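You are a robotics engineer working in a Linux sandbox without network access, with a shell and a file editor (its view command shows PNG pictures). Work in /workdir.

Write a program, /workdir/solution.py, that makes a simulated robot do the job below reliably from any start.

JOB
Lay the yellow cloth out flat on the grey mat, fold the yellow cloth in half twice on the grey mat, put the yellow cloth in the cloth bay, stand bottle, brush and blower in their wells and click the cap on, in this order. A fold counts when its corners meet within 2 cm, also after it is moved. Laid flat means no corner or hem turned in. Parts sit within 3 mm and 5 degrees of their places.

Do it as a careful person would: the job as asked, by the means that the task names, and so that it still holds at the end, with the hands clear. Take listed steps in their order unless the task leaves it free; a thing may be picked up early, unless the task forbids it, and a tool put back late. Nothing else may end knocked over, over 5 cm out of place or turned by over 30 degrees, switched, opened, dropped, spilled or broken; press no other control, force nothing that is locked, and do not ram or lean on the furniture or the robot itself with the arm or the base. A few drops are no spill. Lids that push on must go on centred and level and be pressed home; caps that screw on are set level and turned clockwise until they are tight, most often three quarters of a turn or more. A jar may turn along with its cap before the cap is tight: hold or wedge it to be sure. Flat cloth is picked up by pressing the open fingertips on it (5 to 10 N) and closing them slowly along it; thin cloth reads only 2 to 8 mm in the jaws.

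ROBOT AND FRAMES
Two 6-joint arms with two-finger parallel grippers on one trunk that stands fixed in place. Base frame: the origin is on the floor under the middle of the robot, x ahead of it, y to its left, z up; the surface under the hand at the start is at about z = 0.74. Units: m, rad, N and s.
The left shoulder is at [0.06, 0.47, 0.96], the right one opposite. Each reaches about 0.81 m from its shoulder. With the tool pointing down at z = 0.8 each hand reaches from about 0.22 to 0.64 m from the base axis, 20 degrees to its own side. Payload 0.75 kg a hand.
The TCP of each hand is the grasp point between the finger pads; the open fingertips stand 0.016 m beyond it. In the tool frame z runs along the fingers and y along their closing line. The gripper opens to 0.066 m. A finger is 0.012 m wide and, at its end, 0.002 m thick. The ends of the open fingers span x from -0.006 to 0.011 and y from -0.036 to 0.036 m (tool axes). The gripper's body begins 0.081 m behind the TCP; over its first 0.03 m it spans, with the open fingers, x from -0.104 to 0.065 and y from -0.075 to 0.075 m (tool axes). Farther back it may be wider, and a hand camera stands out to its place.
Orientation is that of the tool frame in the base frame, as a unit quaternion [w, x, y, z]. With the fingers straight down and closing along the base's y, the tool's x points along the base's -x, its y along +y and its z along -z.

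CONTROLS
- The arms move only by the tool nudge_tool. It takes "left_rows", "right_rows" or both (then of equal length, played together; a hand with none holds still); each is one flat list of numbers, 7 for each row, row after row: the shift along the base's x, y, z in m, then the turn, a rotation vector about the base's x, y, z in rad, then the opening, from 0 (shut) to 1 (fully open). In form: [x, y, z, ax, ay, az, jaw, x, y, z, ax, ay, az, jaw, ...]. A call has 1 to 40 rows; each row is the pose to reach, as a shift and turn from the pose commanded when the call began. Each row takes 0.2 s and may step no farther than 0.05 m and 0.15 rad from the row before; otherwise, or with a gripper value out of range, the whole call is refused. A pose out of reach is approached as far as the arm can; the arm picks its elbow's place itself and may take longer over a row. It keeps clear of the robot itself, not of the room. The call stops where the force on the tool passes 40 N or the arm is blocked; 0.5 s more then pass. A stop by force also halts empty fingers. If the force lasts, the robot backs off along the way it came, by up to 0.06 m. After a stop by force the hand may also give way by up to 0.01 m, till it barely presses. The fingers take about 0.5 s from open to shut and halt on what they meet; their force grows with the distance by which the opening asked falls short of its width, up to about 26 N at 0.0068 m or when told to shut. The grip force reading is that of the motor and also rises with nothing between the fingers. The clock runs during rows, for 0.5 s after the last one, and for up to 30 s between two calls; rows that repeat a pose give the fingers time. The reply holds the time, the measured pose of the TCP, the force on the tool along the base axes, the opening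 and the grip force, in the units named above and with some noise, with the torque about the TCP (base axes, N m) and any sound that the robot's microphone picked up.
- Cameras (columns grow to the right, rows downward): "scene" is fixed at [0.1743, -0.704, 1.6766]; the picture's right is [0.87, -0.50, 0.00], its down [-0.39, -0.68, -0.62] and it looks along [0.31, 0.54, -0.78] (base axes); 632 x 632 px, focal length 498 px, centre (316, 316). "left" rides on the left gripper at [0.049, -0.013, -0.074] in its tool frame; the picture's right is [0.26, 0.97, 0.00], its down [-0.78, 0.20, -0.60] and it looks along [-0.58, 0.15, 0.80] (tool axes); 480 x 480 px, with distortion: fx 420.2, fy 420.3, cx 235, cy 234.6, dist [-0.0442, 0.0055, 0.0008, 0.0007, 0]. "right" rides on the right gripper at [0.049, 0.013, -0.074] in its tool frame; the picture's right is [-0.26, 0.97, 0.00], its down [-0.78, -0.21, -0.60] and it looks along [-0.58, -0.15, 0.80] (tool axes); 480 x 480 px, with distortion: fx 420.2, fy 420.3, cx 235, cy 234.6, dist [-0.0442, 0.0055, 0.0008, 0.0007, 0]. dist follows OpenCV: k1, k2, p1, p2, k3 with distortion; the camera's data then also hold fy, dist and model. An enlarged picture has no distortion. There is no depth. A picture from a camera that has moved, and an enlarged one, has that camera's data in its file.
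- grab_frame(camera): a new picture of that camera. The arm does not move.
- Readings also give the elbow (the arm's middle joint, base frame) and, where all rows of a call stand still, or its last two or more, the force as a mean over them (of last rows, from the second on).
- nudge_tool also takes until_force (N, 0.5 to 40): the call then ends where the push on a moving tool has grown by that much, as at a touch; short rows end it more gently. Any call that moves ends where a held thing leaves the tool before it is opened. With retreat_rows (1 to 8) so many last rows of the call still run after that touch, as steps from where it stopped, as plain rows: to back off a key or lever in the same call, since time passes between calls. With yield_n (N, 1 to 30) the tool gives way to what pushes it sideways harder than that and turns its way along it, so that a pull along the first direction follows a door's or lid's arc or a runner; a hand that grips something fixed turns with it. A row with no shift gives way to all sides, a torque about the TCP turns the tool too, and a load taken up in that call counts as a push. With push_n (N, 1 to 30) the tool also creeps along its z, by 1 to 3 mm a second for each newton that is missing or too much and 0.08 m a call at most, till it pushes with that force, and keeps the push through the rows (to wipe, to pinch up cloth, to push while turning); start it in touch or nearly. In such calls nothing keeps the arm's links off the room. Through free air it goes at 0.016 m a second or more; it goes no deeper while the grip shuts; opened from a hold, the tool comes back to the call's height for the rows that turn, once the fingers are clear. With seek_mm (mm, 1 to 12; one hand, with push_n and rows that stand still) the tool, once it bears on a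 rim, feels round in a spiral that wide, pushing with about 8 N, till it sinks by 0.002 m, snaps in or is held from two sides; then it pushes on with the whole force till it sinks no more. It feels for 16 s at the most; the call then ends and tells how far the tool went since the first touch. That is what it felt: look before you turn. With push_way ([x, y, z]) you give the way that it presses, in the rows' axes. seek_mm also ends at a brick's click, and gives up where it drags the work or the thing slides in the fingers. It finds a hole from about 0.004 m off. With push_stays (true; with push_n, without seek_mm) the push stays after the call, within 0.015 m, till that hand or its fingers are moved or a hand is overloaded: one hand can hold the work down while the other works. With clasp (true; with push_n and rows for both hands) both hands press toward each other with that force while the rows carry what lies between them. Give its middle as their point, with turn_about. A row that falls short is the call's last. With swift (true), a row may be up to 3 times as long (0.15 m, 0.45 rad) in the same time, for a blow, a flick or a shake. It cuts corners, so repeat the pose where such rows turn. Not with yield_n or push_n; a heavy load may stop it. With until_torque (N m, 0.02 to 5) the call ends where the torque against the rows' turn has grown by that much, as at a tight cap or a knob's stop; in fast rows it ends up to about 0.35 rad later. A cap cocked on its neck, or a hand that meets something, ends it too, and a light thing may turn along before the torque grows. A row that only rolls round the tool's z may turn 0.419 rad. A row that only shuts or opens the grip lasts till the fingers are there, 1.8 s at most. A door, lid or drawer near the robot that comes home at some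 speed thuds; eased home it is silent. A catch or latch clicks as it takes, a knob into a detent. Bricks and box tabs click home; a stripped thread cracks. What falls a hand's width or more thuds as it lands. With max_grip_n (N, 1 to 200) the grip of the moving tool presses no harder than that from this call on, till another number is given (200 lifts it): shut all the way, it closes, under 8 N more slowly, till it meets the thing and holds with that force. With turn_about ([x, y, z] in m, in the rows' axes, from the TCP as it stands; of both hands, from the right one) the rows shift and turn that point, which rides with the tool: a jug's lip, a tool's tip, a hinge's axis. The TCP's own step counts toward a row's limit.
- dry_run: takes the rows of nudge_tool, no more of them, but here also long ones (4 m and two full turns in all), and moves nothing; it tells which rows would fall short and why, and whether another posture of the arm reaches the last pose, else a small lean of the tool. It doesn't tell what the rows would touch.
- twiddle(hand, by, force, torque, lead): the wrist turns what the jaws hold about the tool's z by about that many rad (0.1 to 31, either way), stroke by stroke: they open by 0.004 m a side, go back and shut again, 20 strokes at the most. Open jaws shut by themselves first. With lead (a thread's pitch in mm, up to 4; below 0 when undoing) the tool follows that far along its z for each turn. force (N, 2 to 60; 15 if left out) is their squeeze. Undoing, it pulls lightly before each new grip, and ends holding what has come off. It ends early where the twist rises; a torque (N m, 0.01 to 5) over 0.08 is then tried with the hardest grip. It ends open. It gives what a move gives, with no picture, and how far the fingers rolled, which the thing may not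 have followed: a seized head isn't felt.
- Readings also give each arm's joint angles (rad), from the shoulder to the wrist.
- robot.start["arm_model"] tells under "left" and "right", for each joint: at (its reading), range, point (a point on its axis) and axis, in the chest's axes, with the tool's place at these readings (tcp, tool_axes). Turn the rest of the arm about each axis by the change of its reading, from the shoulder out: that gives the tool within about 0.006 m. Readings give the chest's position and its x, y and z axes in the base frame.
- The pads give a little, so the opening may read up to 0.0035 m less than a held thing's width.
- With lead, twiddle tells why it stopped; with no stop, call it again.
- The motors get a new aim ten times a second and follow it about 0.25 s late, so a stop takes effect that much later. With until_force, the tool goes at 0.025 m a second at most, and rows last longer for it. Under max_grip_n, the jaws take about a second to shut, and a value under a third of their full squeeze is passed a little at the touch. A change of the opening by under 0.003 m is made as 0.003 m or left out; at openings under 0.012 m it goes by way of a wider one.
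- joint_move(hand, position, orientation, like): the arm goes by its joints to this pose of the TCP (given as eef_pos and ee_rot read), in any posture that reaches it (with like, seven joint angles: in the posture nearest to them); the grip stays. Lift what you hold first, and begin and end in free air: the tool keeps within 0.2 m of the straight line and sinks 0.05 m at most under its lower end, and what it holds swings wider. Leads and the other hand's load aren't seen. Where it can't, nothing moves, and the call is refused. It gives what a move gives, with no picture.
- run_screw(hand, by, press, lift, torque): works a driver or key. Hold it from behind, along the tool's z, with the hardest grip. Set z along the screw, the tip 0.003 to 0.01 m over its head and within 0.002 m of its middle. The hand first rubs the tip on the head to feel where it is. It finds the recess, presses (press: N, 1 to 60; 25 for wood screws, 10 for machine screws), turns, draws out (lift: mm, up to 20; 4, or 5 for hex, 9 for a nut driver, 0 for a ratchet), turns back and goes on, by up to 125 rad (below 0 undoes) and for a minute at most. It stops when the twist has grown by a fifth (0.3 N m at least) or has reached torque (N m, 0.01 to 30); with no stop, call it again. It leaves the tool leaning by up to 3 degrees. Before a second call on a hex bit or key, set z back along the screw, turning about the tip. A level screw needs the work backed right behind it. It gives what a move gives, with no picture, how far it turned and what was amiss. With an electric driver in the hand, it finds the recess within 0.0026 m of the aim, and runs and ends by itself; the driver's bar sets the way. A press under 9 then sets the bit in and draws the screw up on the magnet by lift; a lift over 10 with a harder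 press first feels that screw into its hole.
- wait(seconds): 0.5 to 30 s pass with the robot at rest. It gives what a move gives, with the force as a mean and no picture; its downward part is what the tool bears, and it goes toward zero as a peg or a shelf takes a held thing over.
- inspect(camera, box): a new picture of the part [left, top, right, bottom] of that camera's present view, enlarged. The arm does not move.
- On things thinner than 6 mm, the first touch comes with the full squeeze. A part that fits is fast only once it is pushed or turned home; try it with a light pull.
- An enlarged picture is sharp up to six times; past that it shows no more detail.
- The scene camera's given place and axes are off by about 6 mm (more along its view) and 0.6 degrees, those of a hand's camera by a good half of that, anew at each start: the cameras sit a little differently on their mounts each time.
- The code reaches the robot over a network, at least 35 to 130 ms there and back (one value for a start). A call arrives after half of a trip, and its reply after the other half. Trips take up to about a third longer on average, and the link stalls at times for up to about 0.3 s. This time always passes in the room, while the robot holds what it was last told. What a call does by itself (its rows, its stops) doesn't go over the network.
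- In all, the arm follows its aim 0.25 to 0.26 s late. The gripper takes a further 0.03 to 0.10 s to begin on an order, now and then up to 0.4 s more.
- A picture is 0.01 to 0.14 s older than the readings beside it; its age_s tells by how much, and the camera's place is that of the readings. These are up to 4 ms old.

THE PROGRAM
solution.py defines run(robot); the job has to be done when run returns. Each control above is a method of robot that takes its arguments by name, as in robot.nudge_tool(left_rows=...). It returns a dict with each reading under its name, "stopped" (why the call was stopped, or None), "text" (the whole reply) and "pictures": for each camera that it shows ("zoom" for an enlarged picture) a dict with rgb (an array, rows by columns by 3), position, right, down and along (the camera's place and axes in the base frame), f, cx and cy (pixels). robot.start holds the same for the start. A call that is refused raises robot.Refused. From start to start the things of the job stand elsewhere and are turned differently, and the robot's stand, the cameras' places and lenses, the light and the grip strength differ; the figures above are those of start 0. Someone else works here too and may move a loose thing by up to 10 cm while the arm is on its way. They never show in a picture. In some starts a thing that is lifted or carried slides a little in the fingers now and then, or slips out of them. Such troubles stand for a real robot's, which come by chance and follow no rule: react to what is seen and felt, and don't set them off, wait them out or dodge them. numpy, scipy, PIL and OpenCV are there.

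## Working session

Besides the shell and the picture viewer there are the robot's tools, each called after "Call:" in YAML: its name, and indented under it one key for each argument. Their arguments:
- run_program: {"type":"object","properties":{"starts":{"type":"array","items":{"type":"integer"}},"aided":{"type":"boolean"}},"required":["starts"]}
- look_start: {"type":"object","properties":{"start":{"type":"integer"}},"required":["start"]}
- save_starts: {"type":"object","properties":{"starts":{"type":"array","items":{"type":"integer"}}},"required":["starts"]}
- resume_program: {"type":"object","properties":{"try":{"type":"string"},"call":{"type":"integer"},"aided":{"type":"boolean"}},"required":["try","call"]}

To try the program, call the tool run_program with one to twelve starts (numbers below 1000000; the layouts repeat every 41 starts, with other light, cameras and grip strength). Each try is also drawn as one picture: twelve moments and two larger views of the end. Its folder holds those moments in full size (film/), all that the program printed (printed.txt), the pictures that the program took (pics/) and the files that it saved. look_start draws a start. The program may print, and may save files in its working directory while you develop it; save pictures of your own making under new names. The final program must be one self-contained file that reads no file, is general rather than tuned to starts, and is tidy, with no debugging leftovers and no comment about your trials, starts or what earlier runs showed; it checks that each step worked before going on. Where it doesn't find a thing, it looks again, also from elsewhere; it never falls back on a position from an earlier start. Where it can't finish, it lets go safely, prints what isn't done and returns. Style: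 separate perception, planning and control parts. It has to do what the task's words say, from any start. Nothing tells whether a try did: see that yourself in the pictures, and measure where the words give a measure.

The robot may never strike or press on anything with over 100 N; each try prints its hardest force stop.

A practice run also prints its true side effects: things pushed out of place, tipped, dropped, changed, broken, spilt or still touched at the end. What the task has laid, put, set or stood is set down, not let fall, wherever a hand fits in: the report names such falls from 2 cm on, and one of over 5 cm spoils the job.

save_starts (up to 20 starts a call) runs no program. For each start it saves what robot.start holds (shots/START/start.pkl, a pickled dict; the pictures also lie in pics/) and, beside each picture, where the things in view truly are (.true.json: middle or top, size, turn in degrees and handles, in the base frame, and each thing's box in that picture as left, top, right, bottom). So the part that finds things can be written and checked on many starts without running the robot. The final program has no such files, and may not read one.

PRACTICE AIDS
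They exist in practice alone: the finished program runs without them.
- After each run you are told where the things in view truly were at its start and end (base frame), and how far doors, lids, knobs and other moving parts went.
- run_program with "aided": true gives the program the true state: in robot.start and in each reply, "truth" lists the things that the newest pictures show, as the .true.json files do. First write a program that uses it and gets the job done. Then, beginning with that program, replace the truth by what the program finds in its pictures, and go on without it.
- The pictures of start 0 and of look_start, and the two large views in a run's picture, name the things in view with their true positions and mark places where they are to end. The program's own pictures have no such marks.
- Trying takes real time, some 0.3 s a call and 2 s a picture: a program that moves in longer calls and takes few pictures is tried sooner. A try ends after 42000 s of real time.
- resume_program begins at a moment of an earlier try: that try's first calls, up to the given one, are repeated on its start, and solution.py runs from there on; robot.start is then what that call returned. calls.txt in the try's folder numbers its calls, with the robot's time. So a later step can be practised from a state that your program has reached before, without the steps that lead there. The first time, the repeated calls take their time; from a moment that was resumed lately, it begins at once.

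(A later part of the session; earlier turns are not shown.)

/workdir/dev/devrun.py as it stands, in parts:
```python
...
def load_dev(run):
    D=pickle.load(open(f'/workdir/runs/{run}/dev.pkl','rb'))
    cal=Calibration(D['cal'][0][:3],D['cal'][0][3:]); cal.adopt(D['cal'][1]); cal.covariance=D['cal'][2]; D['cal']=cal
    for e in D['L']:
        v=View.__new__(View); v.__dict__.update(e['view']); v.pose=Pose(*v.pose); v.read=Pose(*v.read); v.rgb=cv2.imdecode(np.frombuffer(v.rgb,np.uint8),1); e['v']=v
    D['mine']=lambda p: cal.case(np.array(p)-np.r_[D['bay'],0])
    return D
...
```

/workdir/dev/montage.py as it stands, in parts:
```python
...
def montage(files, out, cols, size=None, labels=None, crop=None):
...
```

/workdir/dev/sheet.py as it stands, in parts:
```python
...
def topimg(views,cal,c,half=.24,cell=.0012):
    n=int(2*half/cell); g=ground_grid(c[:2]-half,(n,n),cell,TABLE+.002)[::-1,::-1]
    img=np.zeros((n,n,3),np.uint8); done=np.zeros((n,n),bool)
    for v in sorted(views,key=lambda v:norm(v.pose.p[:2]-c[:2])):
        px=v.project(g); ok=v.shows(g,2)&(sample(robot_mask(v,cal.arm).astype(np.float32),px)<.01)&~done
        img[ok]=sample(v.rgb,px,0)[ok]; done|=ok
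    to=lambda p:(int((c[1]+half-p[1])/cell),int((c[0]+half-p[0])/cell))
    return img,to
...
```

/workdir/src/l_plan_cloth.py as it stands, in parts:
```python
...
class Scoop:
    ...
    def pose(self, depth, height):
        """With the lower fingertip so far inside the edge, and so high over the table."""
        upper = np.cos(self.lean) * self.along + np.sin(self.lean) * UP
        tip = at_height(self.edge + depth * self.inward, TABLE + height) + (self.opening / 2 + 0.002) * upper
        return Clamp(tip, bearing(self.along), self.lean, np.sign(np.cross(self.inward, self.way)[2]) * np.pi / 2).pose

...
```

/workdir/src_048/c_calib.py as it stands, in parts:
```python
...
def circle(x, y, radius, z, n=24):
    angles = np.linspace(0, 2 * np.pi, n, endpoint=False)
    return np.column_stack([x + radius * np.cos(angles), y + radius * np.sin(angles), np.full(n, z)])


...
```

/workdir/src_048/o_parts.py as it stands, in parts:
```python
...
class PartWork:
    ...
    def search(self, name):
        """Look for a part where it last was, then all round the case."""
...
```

View /tmp/b.png

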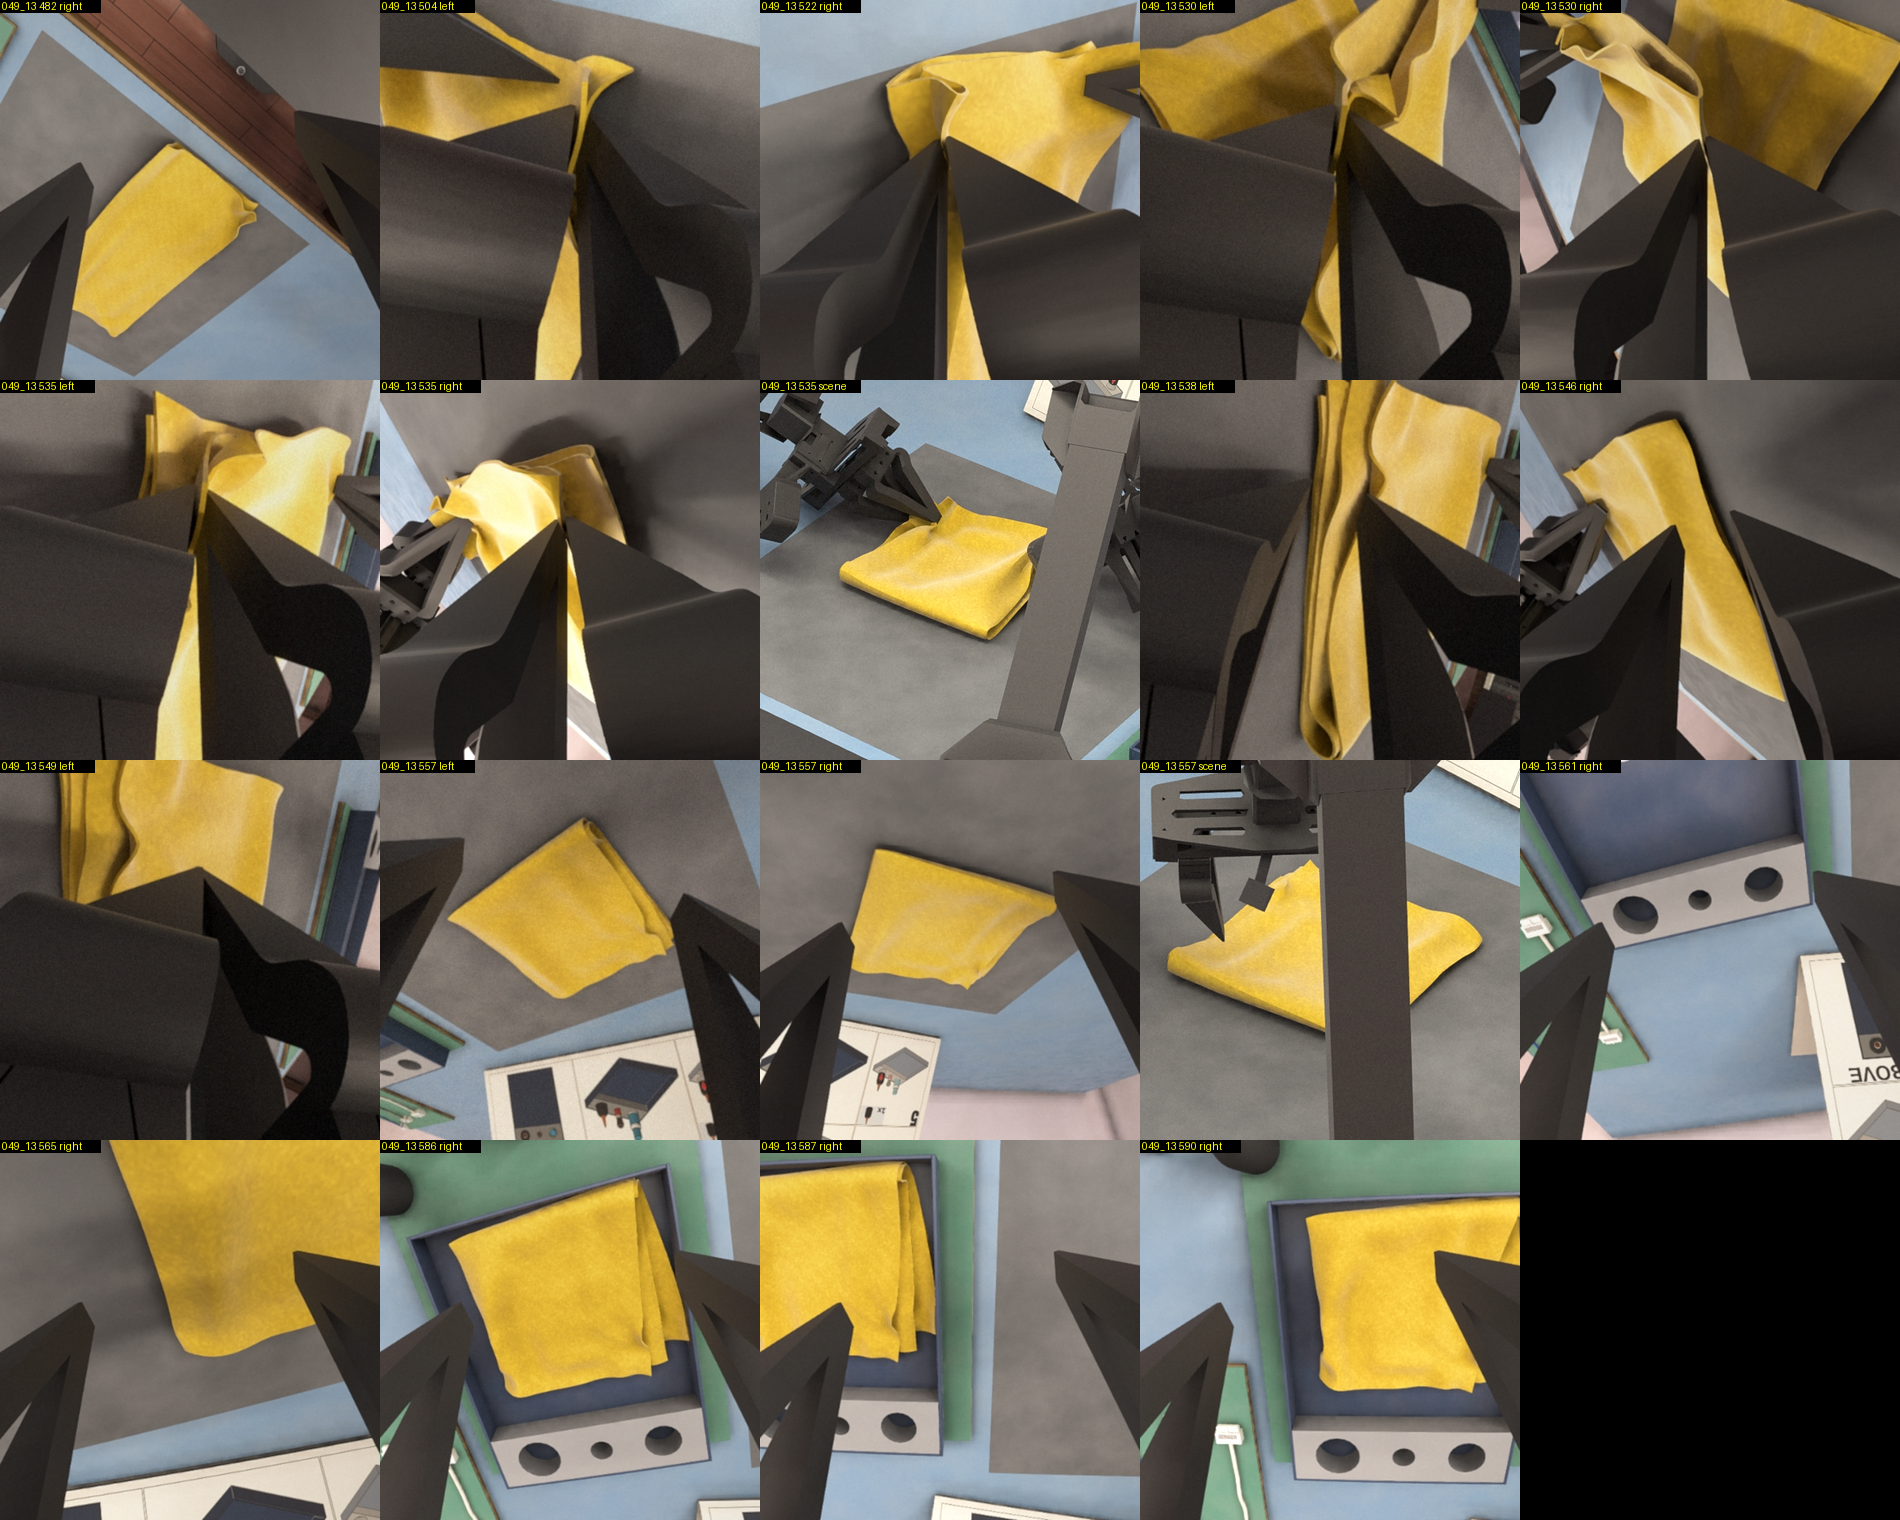

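```bash
cd /workdir; for f in runs/04[789]_start*/log.txt; do if grep -q "st max" $f; then echo == $f $(grep -oE "f2 .* max [0-9]+" $f | grep -oE "max [0-9]+") $(grep -oE "st max [0-9]+" $f); awk '/pinch edge/{p=1} p' $f | grep -E "pinch|carried|released" | head -4 | python -c "
import sys,re,ast,numpy as np
for l in sys.stdin:
    C=np.array(ast.literal_eval(re.search(r'\(\[\[.*\)',l)[0])[0]); 
    if 'edge' in l: o=np.argsort(C[:,2])
    C=C[o]; op=re.search(r'\], (0\.0\d+)\)\}',l)
    print('  ',l.split()[2],op and op[1],str((C-C[0]*[1,1,0]-[0,0,740]).tolist()).replace(' ',''),C[0,:2])
"; fi; done
```

```text
== runs/047_start17/log.txt max 27 st max 26
   pinch None [[0,0,1],[-6,26,2],[-9,12,4],[-6,10,9]] [596  -9]
   pinched 0.0034 [[0,0,1],[-9,23,2],[-11,10,4],[-4,2,8]] [584  15]
   carried 0.0036 [[0,0,13],[4,5,21],[-4,-1,19],[8,-20,20]] [ 525 -426]
   released None [[0,0,13],[4,6,20],[-4,-1,18],[9,-20,20]] [ 525 -426]
== runs/047_start21/log.txt max 33 st max 31
   pinch None [[0,0,1],[17,7,7],[-6,28,10],[8,26,19]] [587 -26]
   pinched 0.0024 [[0,0,1],[17,9,5],[-5,29,7],[9,28,16]] [586  -6]
   carried 0.0029 [[0,0,13],[9,-4,20],[0,-5,31],[12,-7,41]] [ 526 -377]
   released None [[0,0,13],[9,-3,20],[0,-4,31],[12,-6,41]] [ 526 -377]
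== runs/047_start25/log.txt max 36 st max 42
   pinch None [[0,0,1],[-19,0,2],[7,14,12],[14,-1,16]] [594   0]
   pinched 0.003 [[0,0,1],[-20,-1,1],[7,13,12],[17,-5,14]] [593  14]
   carried 0.003 [[0,0,19],[-7,2,18],[9,-1,24],[26,-24,27]] [ 515 -373]
   released None [[0,0,19],[-7,2,18],[9,-2,24],[26,-24,27]] [ 515 -372]
== runs/047_start27/log.txt max 36 st max 33
   pinch None [[0,0,1],[-12,34,1],[-13,17,4],[-19,21,19]] [570  -9]
   pinched 0.0052 [[0,0,1],[-14,34,1],[-14,17,4],[-21,21,16]] [564   4]
   carried 0.0036 [[0,0,13],[-7,31,13],[-9,13,14],[-17,14,30]] [ 490 -454]
   released None [[0,0,13],[-7,32,13],[-9,13,13],[-18,17,30]] [ 490 -454]
== runs/047_start39/log.txt max 22 st max 17
   pinch None [[0,0,1],[-7,10,1],[-2,21,1],[-13,18,3]] [590 -10]
   pinched 0.0029 [[0,0,1],[-8,10,1],[3,17,1],[-9,9,5]] [582  14]
   carried 0.0032 [[0,0,13],[-1,-2,15],[14,-1,13],[-1,-6,18]] [ 484 -429]
   released None [[0,0,13],[-2,-1,15],[14,-1,13],[-1,-6,18]] [ 484 -429]
== runs/047_start9/log.txt max 24 st max 33
   pinch None [[0,0,2],[-9,9,7],[-6,22,7],[-10,4,18]] [581 -11]
   pinched 0.003 [[0,0,1],[-8,10,4],[-1,21,2],[-7,-1,16]] [569  11]
   carried 0.0032 [[0,0,13],[-2,1,15],[16,2,14],[-8,-21,27]] [ 479 -330]
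   released None [[0,0,13],[-2,0,15],[16,2,14],[-5,-20,27]] [ 479 -331]
== runs/048_start16/log.txt max 29 st max 24
   pinch None [[0,0,1],[-4,-16,1],[-19,4,5],[-2,12,8]] [612 -48]
   pinched 0.0038 [[0,0,1],[-4,-17,1],[-18,-5,9],[-3,11,8]] [611 -32]
   carried 0.0035 [[0,0,16],[-10,2,13],[-14,-16,21],[0,5,23]] [ 481 -441]
   released None [[0,0,16],[-10,3,13],[-14,-13,19],[0,6,23]] [ 481 -441]
== runs/049_start13/log.txt max 26 st max 52
   pinch None [[0,0,2],[-7,2,3],[5,-7,8],[4,-16,18]] [597   2]
   pinched 0.0027 [[0,0,2],[-7,2,3],[5,-6,9],[10,-19,17]] [587  22]
   carried 0.0024 [[0,0,31],[-7,0,27],[20,-21,19],[28,-40,24]] [ 508 -369]
   released None [[0,0,30],[-7,0,27],[20,-20,18],[29,-37,25]] [ 508 -369]
== runs/049_start2/log.txt max 41 st max 45
   pinch None [[0,0,1],[-14,39,2],[2,30,7],[-3,11,9]] [579 -66]
   pinched 0.0074 [[0,0,1],[-16,37,1],[-1,30,6],[-3,5,10]] [574 -45]
   carried 0.0062 [[0,0,13],[-2,29,27],[5,26,21],[9,-14,19]] [ 542 -397]
   released None [[0,0,13],[-2,29,26],[5,26,21],[9,-14,19]] [ 542 -397]
```

```bash
cd /workdir/dev; cat sheet.py; cat > late.py <<'E'
from sheet import *
T=[]
for run in sys.argv[2:]:
    D=load_dev(run.replace('_','_start')); E=[e for e in D['events'] if e['kind']=='late'][0]
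    vs=[e['v'] for e in D['L'] if E['n']-1<=e['n']<=E['n']]
    for v in vs:
        c=E['corners'][2]; img,to=topimg([v],D['cal'],c+[-.02,-.04,0],.09,.0005)
        for k in E['far']: cv2.circle(img,to(E['C'][k]),3,(255,0,0),-1); cv2.putText(img,str(int((E['C'][k][2]-TABLE)*1000)),tuple(np.add(to(E['C'][k]),6)),0,.45,(255,0,0),1)
        cv2.circle(img,to(c),3,(0,0,255),-1)
        T.append((img,run+' '+v.camera+str(r3(v.pose.p-c))))
montage([t[0] for t in T],sys.argv[1],6,300,[t[1] for t in T])
E
python late.py /tmp/a.png 047_17 047_21 047_25 047_27 047_3 047_39 047_9 049_13 049_8
```

```text
"""python sheet.py RUN out [filter]: top views at each outline event, and hang pictures"""
import sys; sys.path.insert(0,'/workdir/dev')
from devrun import *
def topimg(views,cal,c,half=.24,cell=.0012):
    n=int(2*half/cell); g=ground_grid(c[:2]-half,(n,n),cell,TABLE+.002)[::-1,::-1]
    img=np.zeros((n,n,3),np.uint8); done=np.zeros((n,n),bool)
    for v in sorted(views,key=lambda v:norm(v.pose.p[:2]-c[:2])):
        px=v.project(g); ok=v.shows(g,2)&(sample(robot_mask(v,cal.arm).astype(np.float32),px)<.01)&~done
        img[ok]=sample(v.rgb,px,0)[ok]; done|=ok
    to=lambda p:(int((c[1]+half-p[1])/cell),int((c[0]+half-p[0])/cell))
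    return img,to
def tiles(run,hang=True):
    D=load_dev(run); cal=D['cal']; out=[]; ev={e['n']:e for e in D['events'] if e['kind']=='outline'}; L=D['L']
    for i,e in enumerate(L):
        if e['v'].camera=='scene':
            if hang: out.append((e['v'].rgb,f"{e['n']} scene"))
        elif e['n'] in ev:
            E=ev[e['n']]; vs=[e['v']]; j=i-1
            while j>=0 and L[j]['v'].camera!='scene' and np.allclose(L[j]['truth']['yellow cloth']['own_corners'],e['truth']['yellow cloth']['own_corners'],atol=.002) and len(vs)<5: vs.append(L[j]['v']); j-=1
            img,to=topimg(vs,cal,E['centre'])
            for k,c in enumerate(E['C']): cv2.circle(img,to(c),5,(255,0,0),1); cv2.putText(img,str(k),tuple(np.add(to(c),6)),0,.45,(255,0,0),1)
            for t in E['tips']:
                T=Tip(*t)
                if T.score>.2: cv2.line(img,to(T.point),to(T.point+.03*T.score*T.out),(0,255,0),1)
            out.append((img,f"{e['n']} {E['stage']} {E['open']}"))
    return out
if __name__=='__main__':
    T=sum([tiles(r,'nohang' not in sys.argv) for r in sys.argv[1].split(',')],[])
    montage([t[0] for t in T],sys.argv[2],int(sys.argv[3]) if len(sys.argv)>3 else 4,400,[t[1] for t in T])
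```

View /tmp/a.png

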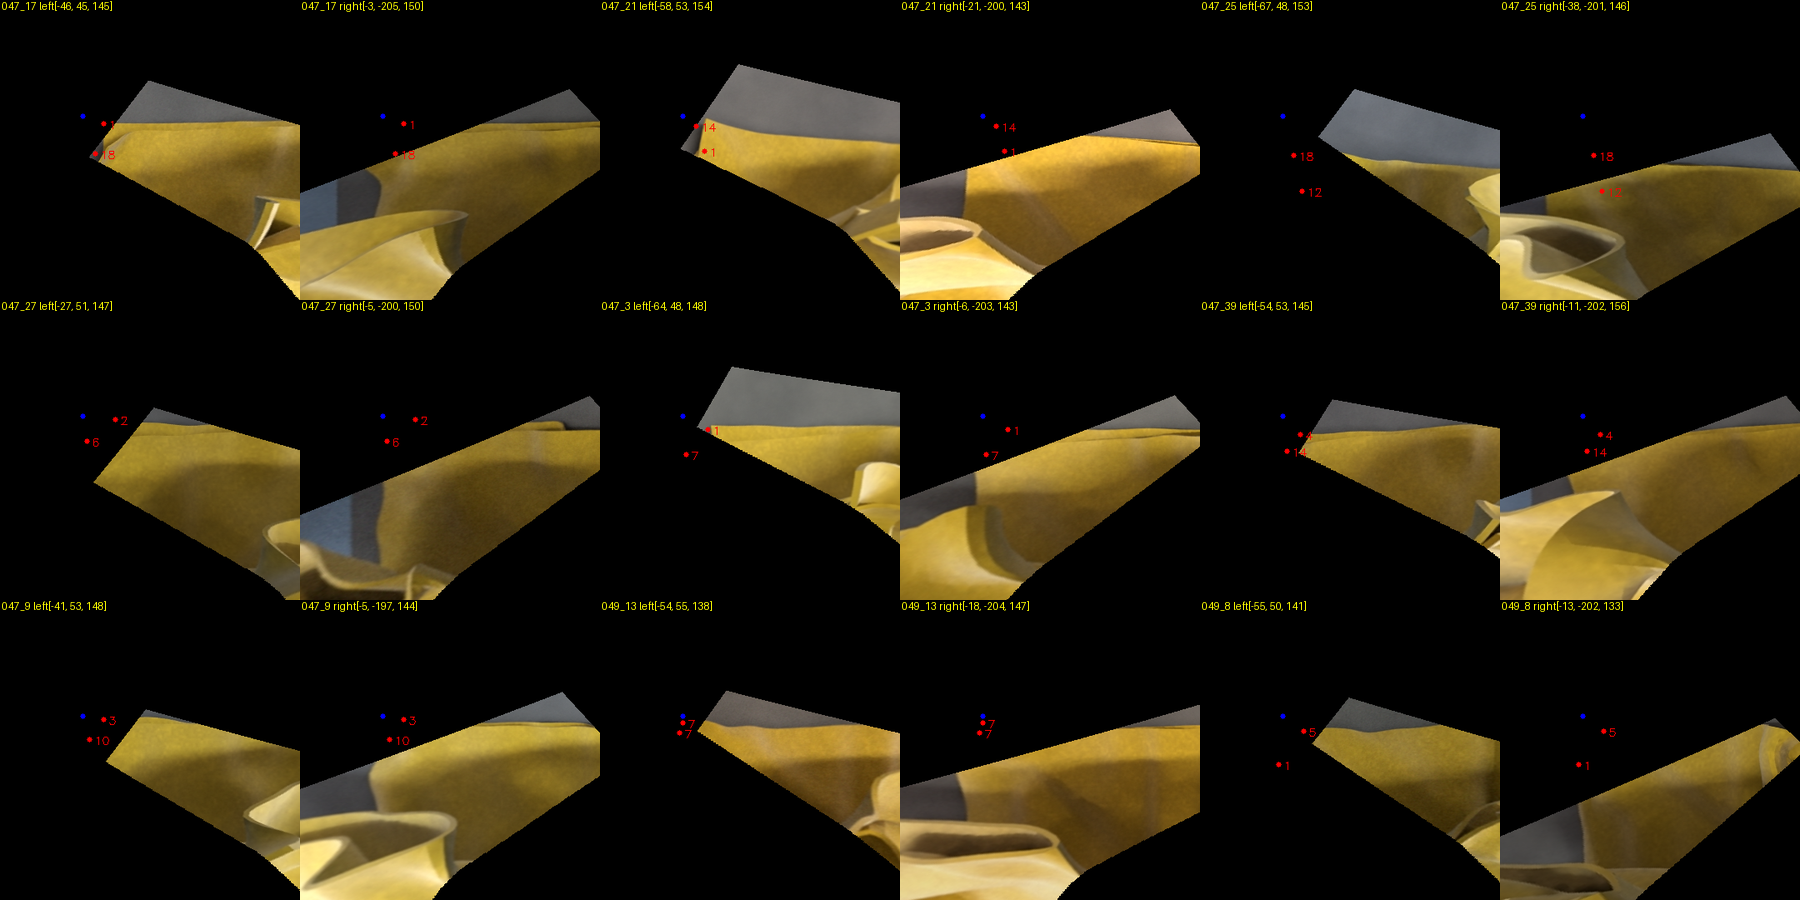

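```bash
cd /workdir; wc -l src/*.py dev/*.py; cat queue/all.py; cat dev/jobs.py
```

```text
    57 src/a_head.py
   180 src/b_kin.py
   458 src/c_calib.py
   179 src/d_cloth.py
   353 src/e_parts.py
   155 src/k_plan.py
   384 src/l_plan_cloth.py
   111 src/l_plan_parts.py
   219 src/m_control.py
   471 src/n_cloth.py
   273 src/o_parts.py
    49 src/p_survey.py
   103 dev/base.py
    22 dev/corners.py
    18 dev/corners2.py
   126 dev/devrun.py
    92 dev/edges.py
   196 dev/exp.py
    15 dev/f1num.py
    13 dev/first.py
    19 dev/hangnum.py
    11 dev/hangs.py
    13 dev/heaps.py
    14 dev/heaps2.py
    18 dev/job029.py
    80 dev/jobs.py
   120 dev/jobs_old.py
    11 dev/late.py
    21 dev/lib.py
    52 dev/mock.py
    16 dev/montage.py
    14 dev/pdata.py
     6 dev/pics.py
    14 dev/runner.py
     8 dev/seq.py
    29 dev/sheet.py
    11 dev/shots.py
     5 dev/show.py
    18 dev/story.py
     9 dev/sub.py
    17 dev/summ.py
    16 dev/t_c.py
    17 dev/t_cal.py
    23 dev/t_cloth.py
    19 dev/t_f1.py
     8 dev/t_f2.py
    12 dev/t_find.py
    57 dev/t_fing.py
    20 dev/t_fit.py
    43 dev/t_geo.py
    23 dev/t_hand.py
    14 dev/t_hand2.py
    18 dev/t_hand3.py
    23 dev/t_kin.py
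    46 dev/t_kin2.py
    28 dev/t_kin3.py
    14 dev/t_lay.py
    22 dev/t_p2.py
    26 dev/t_parts.py
    29 dev/t_pplan.py
    35 dev/t_reach.py
    19 dev/t_rel.py
    23 dev/t_sag.py
    19 dev/t_skew.py
    12 dev/t_sq.py
    20 dev/t_st.py
    19 dev/vis.py
  4585 total
S=[0,2,4,5,7,8,10,11,12,13,14,16]; k=S.index(seed) if seed in S else 1
begin(440,True)
w.roll=[0,.004,.007][k%3]
while True:
    d.stage='spread'; t=d.clock
    try: o=spread2(); d.P('FLAT after %d'%(d.clock-t),d.cloth()[1],*true_shape(d.cloth()[0]))
    except TimeUp: o=w.last; d.P('timeup',d.cloth()[1],*true_shape(d.cloth()[0]))
    if o.area<.9*CLOTH_SIDE**2: break
    r=guarded(f1,o)
    if r and r[1]<.04:
        r=guarded(f2,r[0],False)
        if r and r[1]<.045 and guarded(st,r[0]): parts()
        break
    if d.clock>d.limit-120: break
    w.worn=[w.middle]; w.turned=False
class TimeUp(Exception): pass
def begin(limit=600,parts=False):
    global w,pw
    dev_start(d,rig,False); robot.rig=rig
    if parts: watch_parts(d)
    pw=PartWork(rig,d.views); os.environ.get('MOCK') or pw.clear_the_way(); d.p('cleared')
    w=d.work=ClothWork(rig); watch_cloth(d); d.limit=limit
    w.rounds=30; w.travel=.34; w.fullness=1.25; w.roll=0; w.beyond=-.003; w.wider=-.003; w.high=.014
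    o0=w.outline
    def lim(*a,**kw):
        o=w.last=o0(*a,**kw)
        if d.stage=='spread' and d.clock>d.limit: raise TimeUp
        return o
    w.outline=lim
def rel():
    C=d.cloth()[0]; return r3(C-C.mean(0)*[1,1,0]-[0,0,TABLE])
def pairs(sh):
    """far and near corner pairs of a strip, lower one first"""
    K=d.cloth()[0]; order=np.argsort(K@sh.ahead); return [p[np.argsort(K[p,2])] for p in (order[2:],order[:2])]
def f1(o):
    d.stage='f1'; C0=d.cloth()[0]; w.fold_first(Sheet(o)); o=w.outline(distance=.38); sh=Sheet(o); K=d.cloth()[0]; R=np.array([sh.ahead,sh.across,UP]).T
    d.P('f1 roll',w.roll,'top-bottom far/near',*[r3((K[p[1]]-K[p[0]])@R) for p in pairs(sh)],'sheet',r3(sh.sides),r3(sh.ragged),r3(sh.blunt),d.n); return o,max(norm(K[p[0]]-K[p[1]]) for p in pairs(sh))
def f2(o,truth=True):
    d.stage='f2'; sh=Sheet(o); far,near=pairs(sh); K0=d.cloth()[0]; R=np.array([sh.ahead,sh.across,UP]).T
    def show(what):
        K=d.cloth()[0]; m=K0[far].mean(0)*[1,1,0]+[0,0,TABLE]; d.p(what,'far',r3((K[far]-m)@R),'near',r3((K[near]-m)@R),[rig.opening[h] for h in HANDS])
    def shift(strip,flips):
        [rig.look(h) for h in HANDS]; show('late'); moved=at_height((d.cloth()[0]-K0)[far].mean(0),0)+w.v['back']*sh.ahead; d.events.append(dict(kind='late',n=d.n,corners=strip.corners,moved=moved,C=d.cloth()[0],far=far)); d.p('far end moved',r3(moved))
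        return moved if truth else LEVEL
    def let_out(scoops):
        [rig.look(h) for h in HANDS]; d.zoom(rig.tip('left')-.06*AHEAD-.06*LEFTWARD,.17); show('down'); ClothWork.let_out(w,scoops); rig.look('left'); show('out')
    w.far_end_shift=shift; w.let_out=let_out
    w.fold_second(sh); o=w.outline(distance=.3); K=d.cloth()[0]; sh=Sheet(o); d.zoom(o.centre,.13)
    d.P('f2',(w.beyond,w.wider,w.high),{a:r3(b) for a,b in w.v.items()},'max',max(misses(K)),'near-far',r3((K[near].mean(0)-K[far].mean(0))@R),'sheet',r3(sh.sides),r3(sh.ragged),r3(sh.blunt),d.n); return o,max(misses(K))/1000
def st(o):
    d.stage='st'; pw.find_case(); w.stow(Sheet(o)); o=w.outline(['right'],.3,BAY_FLOOR+.004); d.P('st max',max(misses(d.cloth()[0])),r3(rig.room.case.inv()(d.cloth()[0]).mean(0)),'outline',r3(np.abs(rig.room.case.inv()(o.points))[:,:2].max(0))); rig.room.bay_filled=True; return o
def guarded(f,*a):
    try: return f(*a)
    except Failed as e:
        d.P('FAILED',d.stage,e,[x.name for x in traceback.extract_tb(sys.exc_info()[2])[1:] if 'devrun' not in x.filename][-4:])
        try: w.put_down()
        except Failed as e2: d.P('put down failed',e2); w.release(.6)
def corner_truth(q,place):
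    C=d.cloth()[0]; c=C[norm(C-q.rim[place]).argmin()]; return c[2]-TABLE,norm((c-q.rim[place])[:2])
def long_sign(q):
    C=d.cloth()[0]; return 1 if norm(q.corners-C[0]).argmin()%2==0 else -1
def spread2():
    steps,way,natural=[],1,None
    while True:
        o=w.outline(); q=Square(o,-unit(np.mean(w.worn,0)-o.centre) if w.worn and not steps else way*AHEAD) if o.area>.62*CLOTH_SIDE**2 else None
        q=q if q is not None and q.support>.3 else None
        try:
            if q is not None:
                faults=q.faults(.008+.0005*len(steps)); d.p('   true corners',[tuple(r3(np.array(corner_truth(q,p)))) for p in (0,16,32,48)],'long',long_sign(q))
                todo=[c for c in range(4) if .0105<q.lack[16*c]<.05 and c not in steps and not (w.turned and min(norm(q.corners[c]-p) for p in w.worn)<.1)]
                if todo and q.support>.42 and (w.turned or 'draw' in steps or all(p%16==0 for p in faults)) and o.area>.78*CLOTH_SIDE**2:
                    c=max(todo,key=lambda c:q.lack[16*c]); steps.append(c)
                    try: w.sweep(q,c); continue
                    except Failed as e: d.P('sweep:',e); continue
            if q is None or w.turned or len(steps)>=9 or q.support<.42 or q.lack.max()>(.045 if 'draw' in steps else .07) or any(p%16==0 and q.lack[p]>.014 and p//16 in steps for p in faults) or steps.count('draw')>=3:
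                steps,way,natural=[],1,None; w.spread_once(o,q); continue
            natural=q.skew if natural is None else natural
            excess=q.skew+np.clip(.8*natural,-.0175,.0175)
            ends={p:np.sign(q.rim[p][0]-q.pose.p[0]) for p in faults}
            if ('draw' not in steps and q.lack.max()>.006) or any(p%16 for p in faults) or not w.on_mat(q.corners):
                way=-ends[max(faults,key=lambda p:q.lack[p])] if faults and 'draw' in steps else 1
                goals={x:draw_goal(rig.room,q,x,.01+2*q.lack.max()) for x in (1,-1)}
                way=way if way*(goals[way]-q.pose.p)[0]>.012 else -way
                steps.append('draw'); w.draw(o,q,goals[way])
            elif abs(excess)>np.radians(.9) and steps.count('unskew')<2:
                steps.append('unskew'); w.unskew(o,q,excess+np.sign(excess)*np.radians(1.1))
            else: d.P('steps',steps,'skew %.1f'%(np.degrees(q.skew)*long_sign(q)),'natural %.1f'%(np.degrees(natural)*long_sign(q)),r3(q.lack[::16])); return o
        except Failed as e:
            d.P('spreading:',e); w.put_down()
def parts():
    d.stage='parts'
    for n in PROFILES:
        if d.clock>d.limit+60: break
        try: pw.seat(n)
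        except Failed as e: d.P('PART FAILED',n,e); break
```

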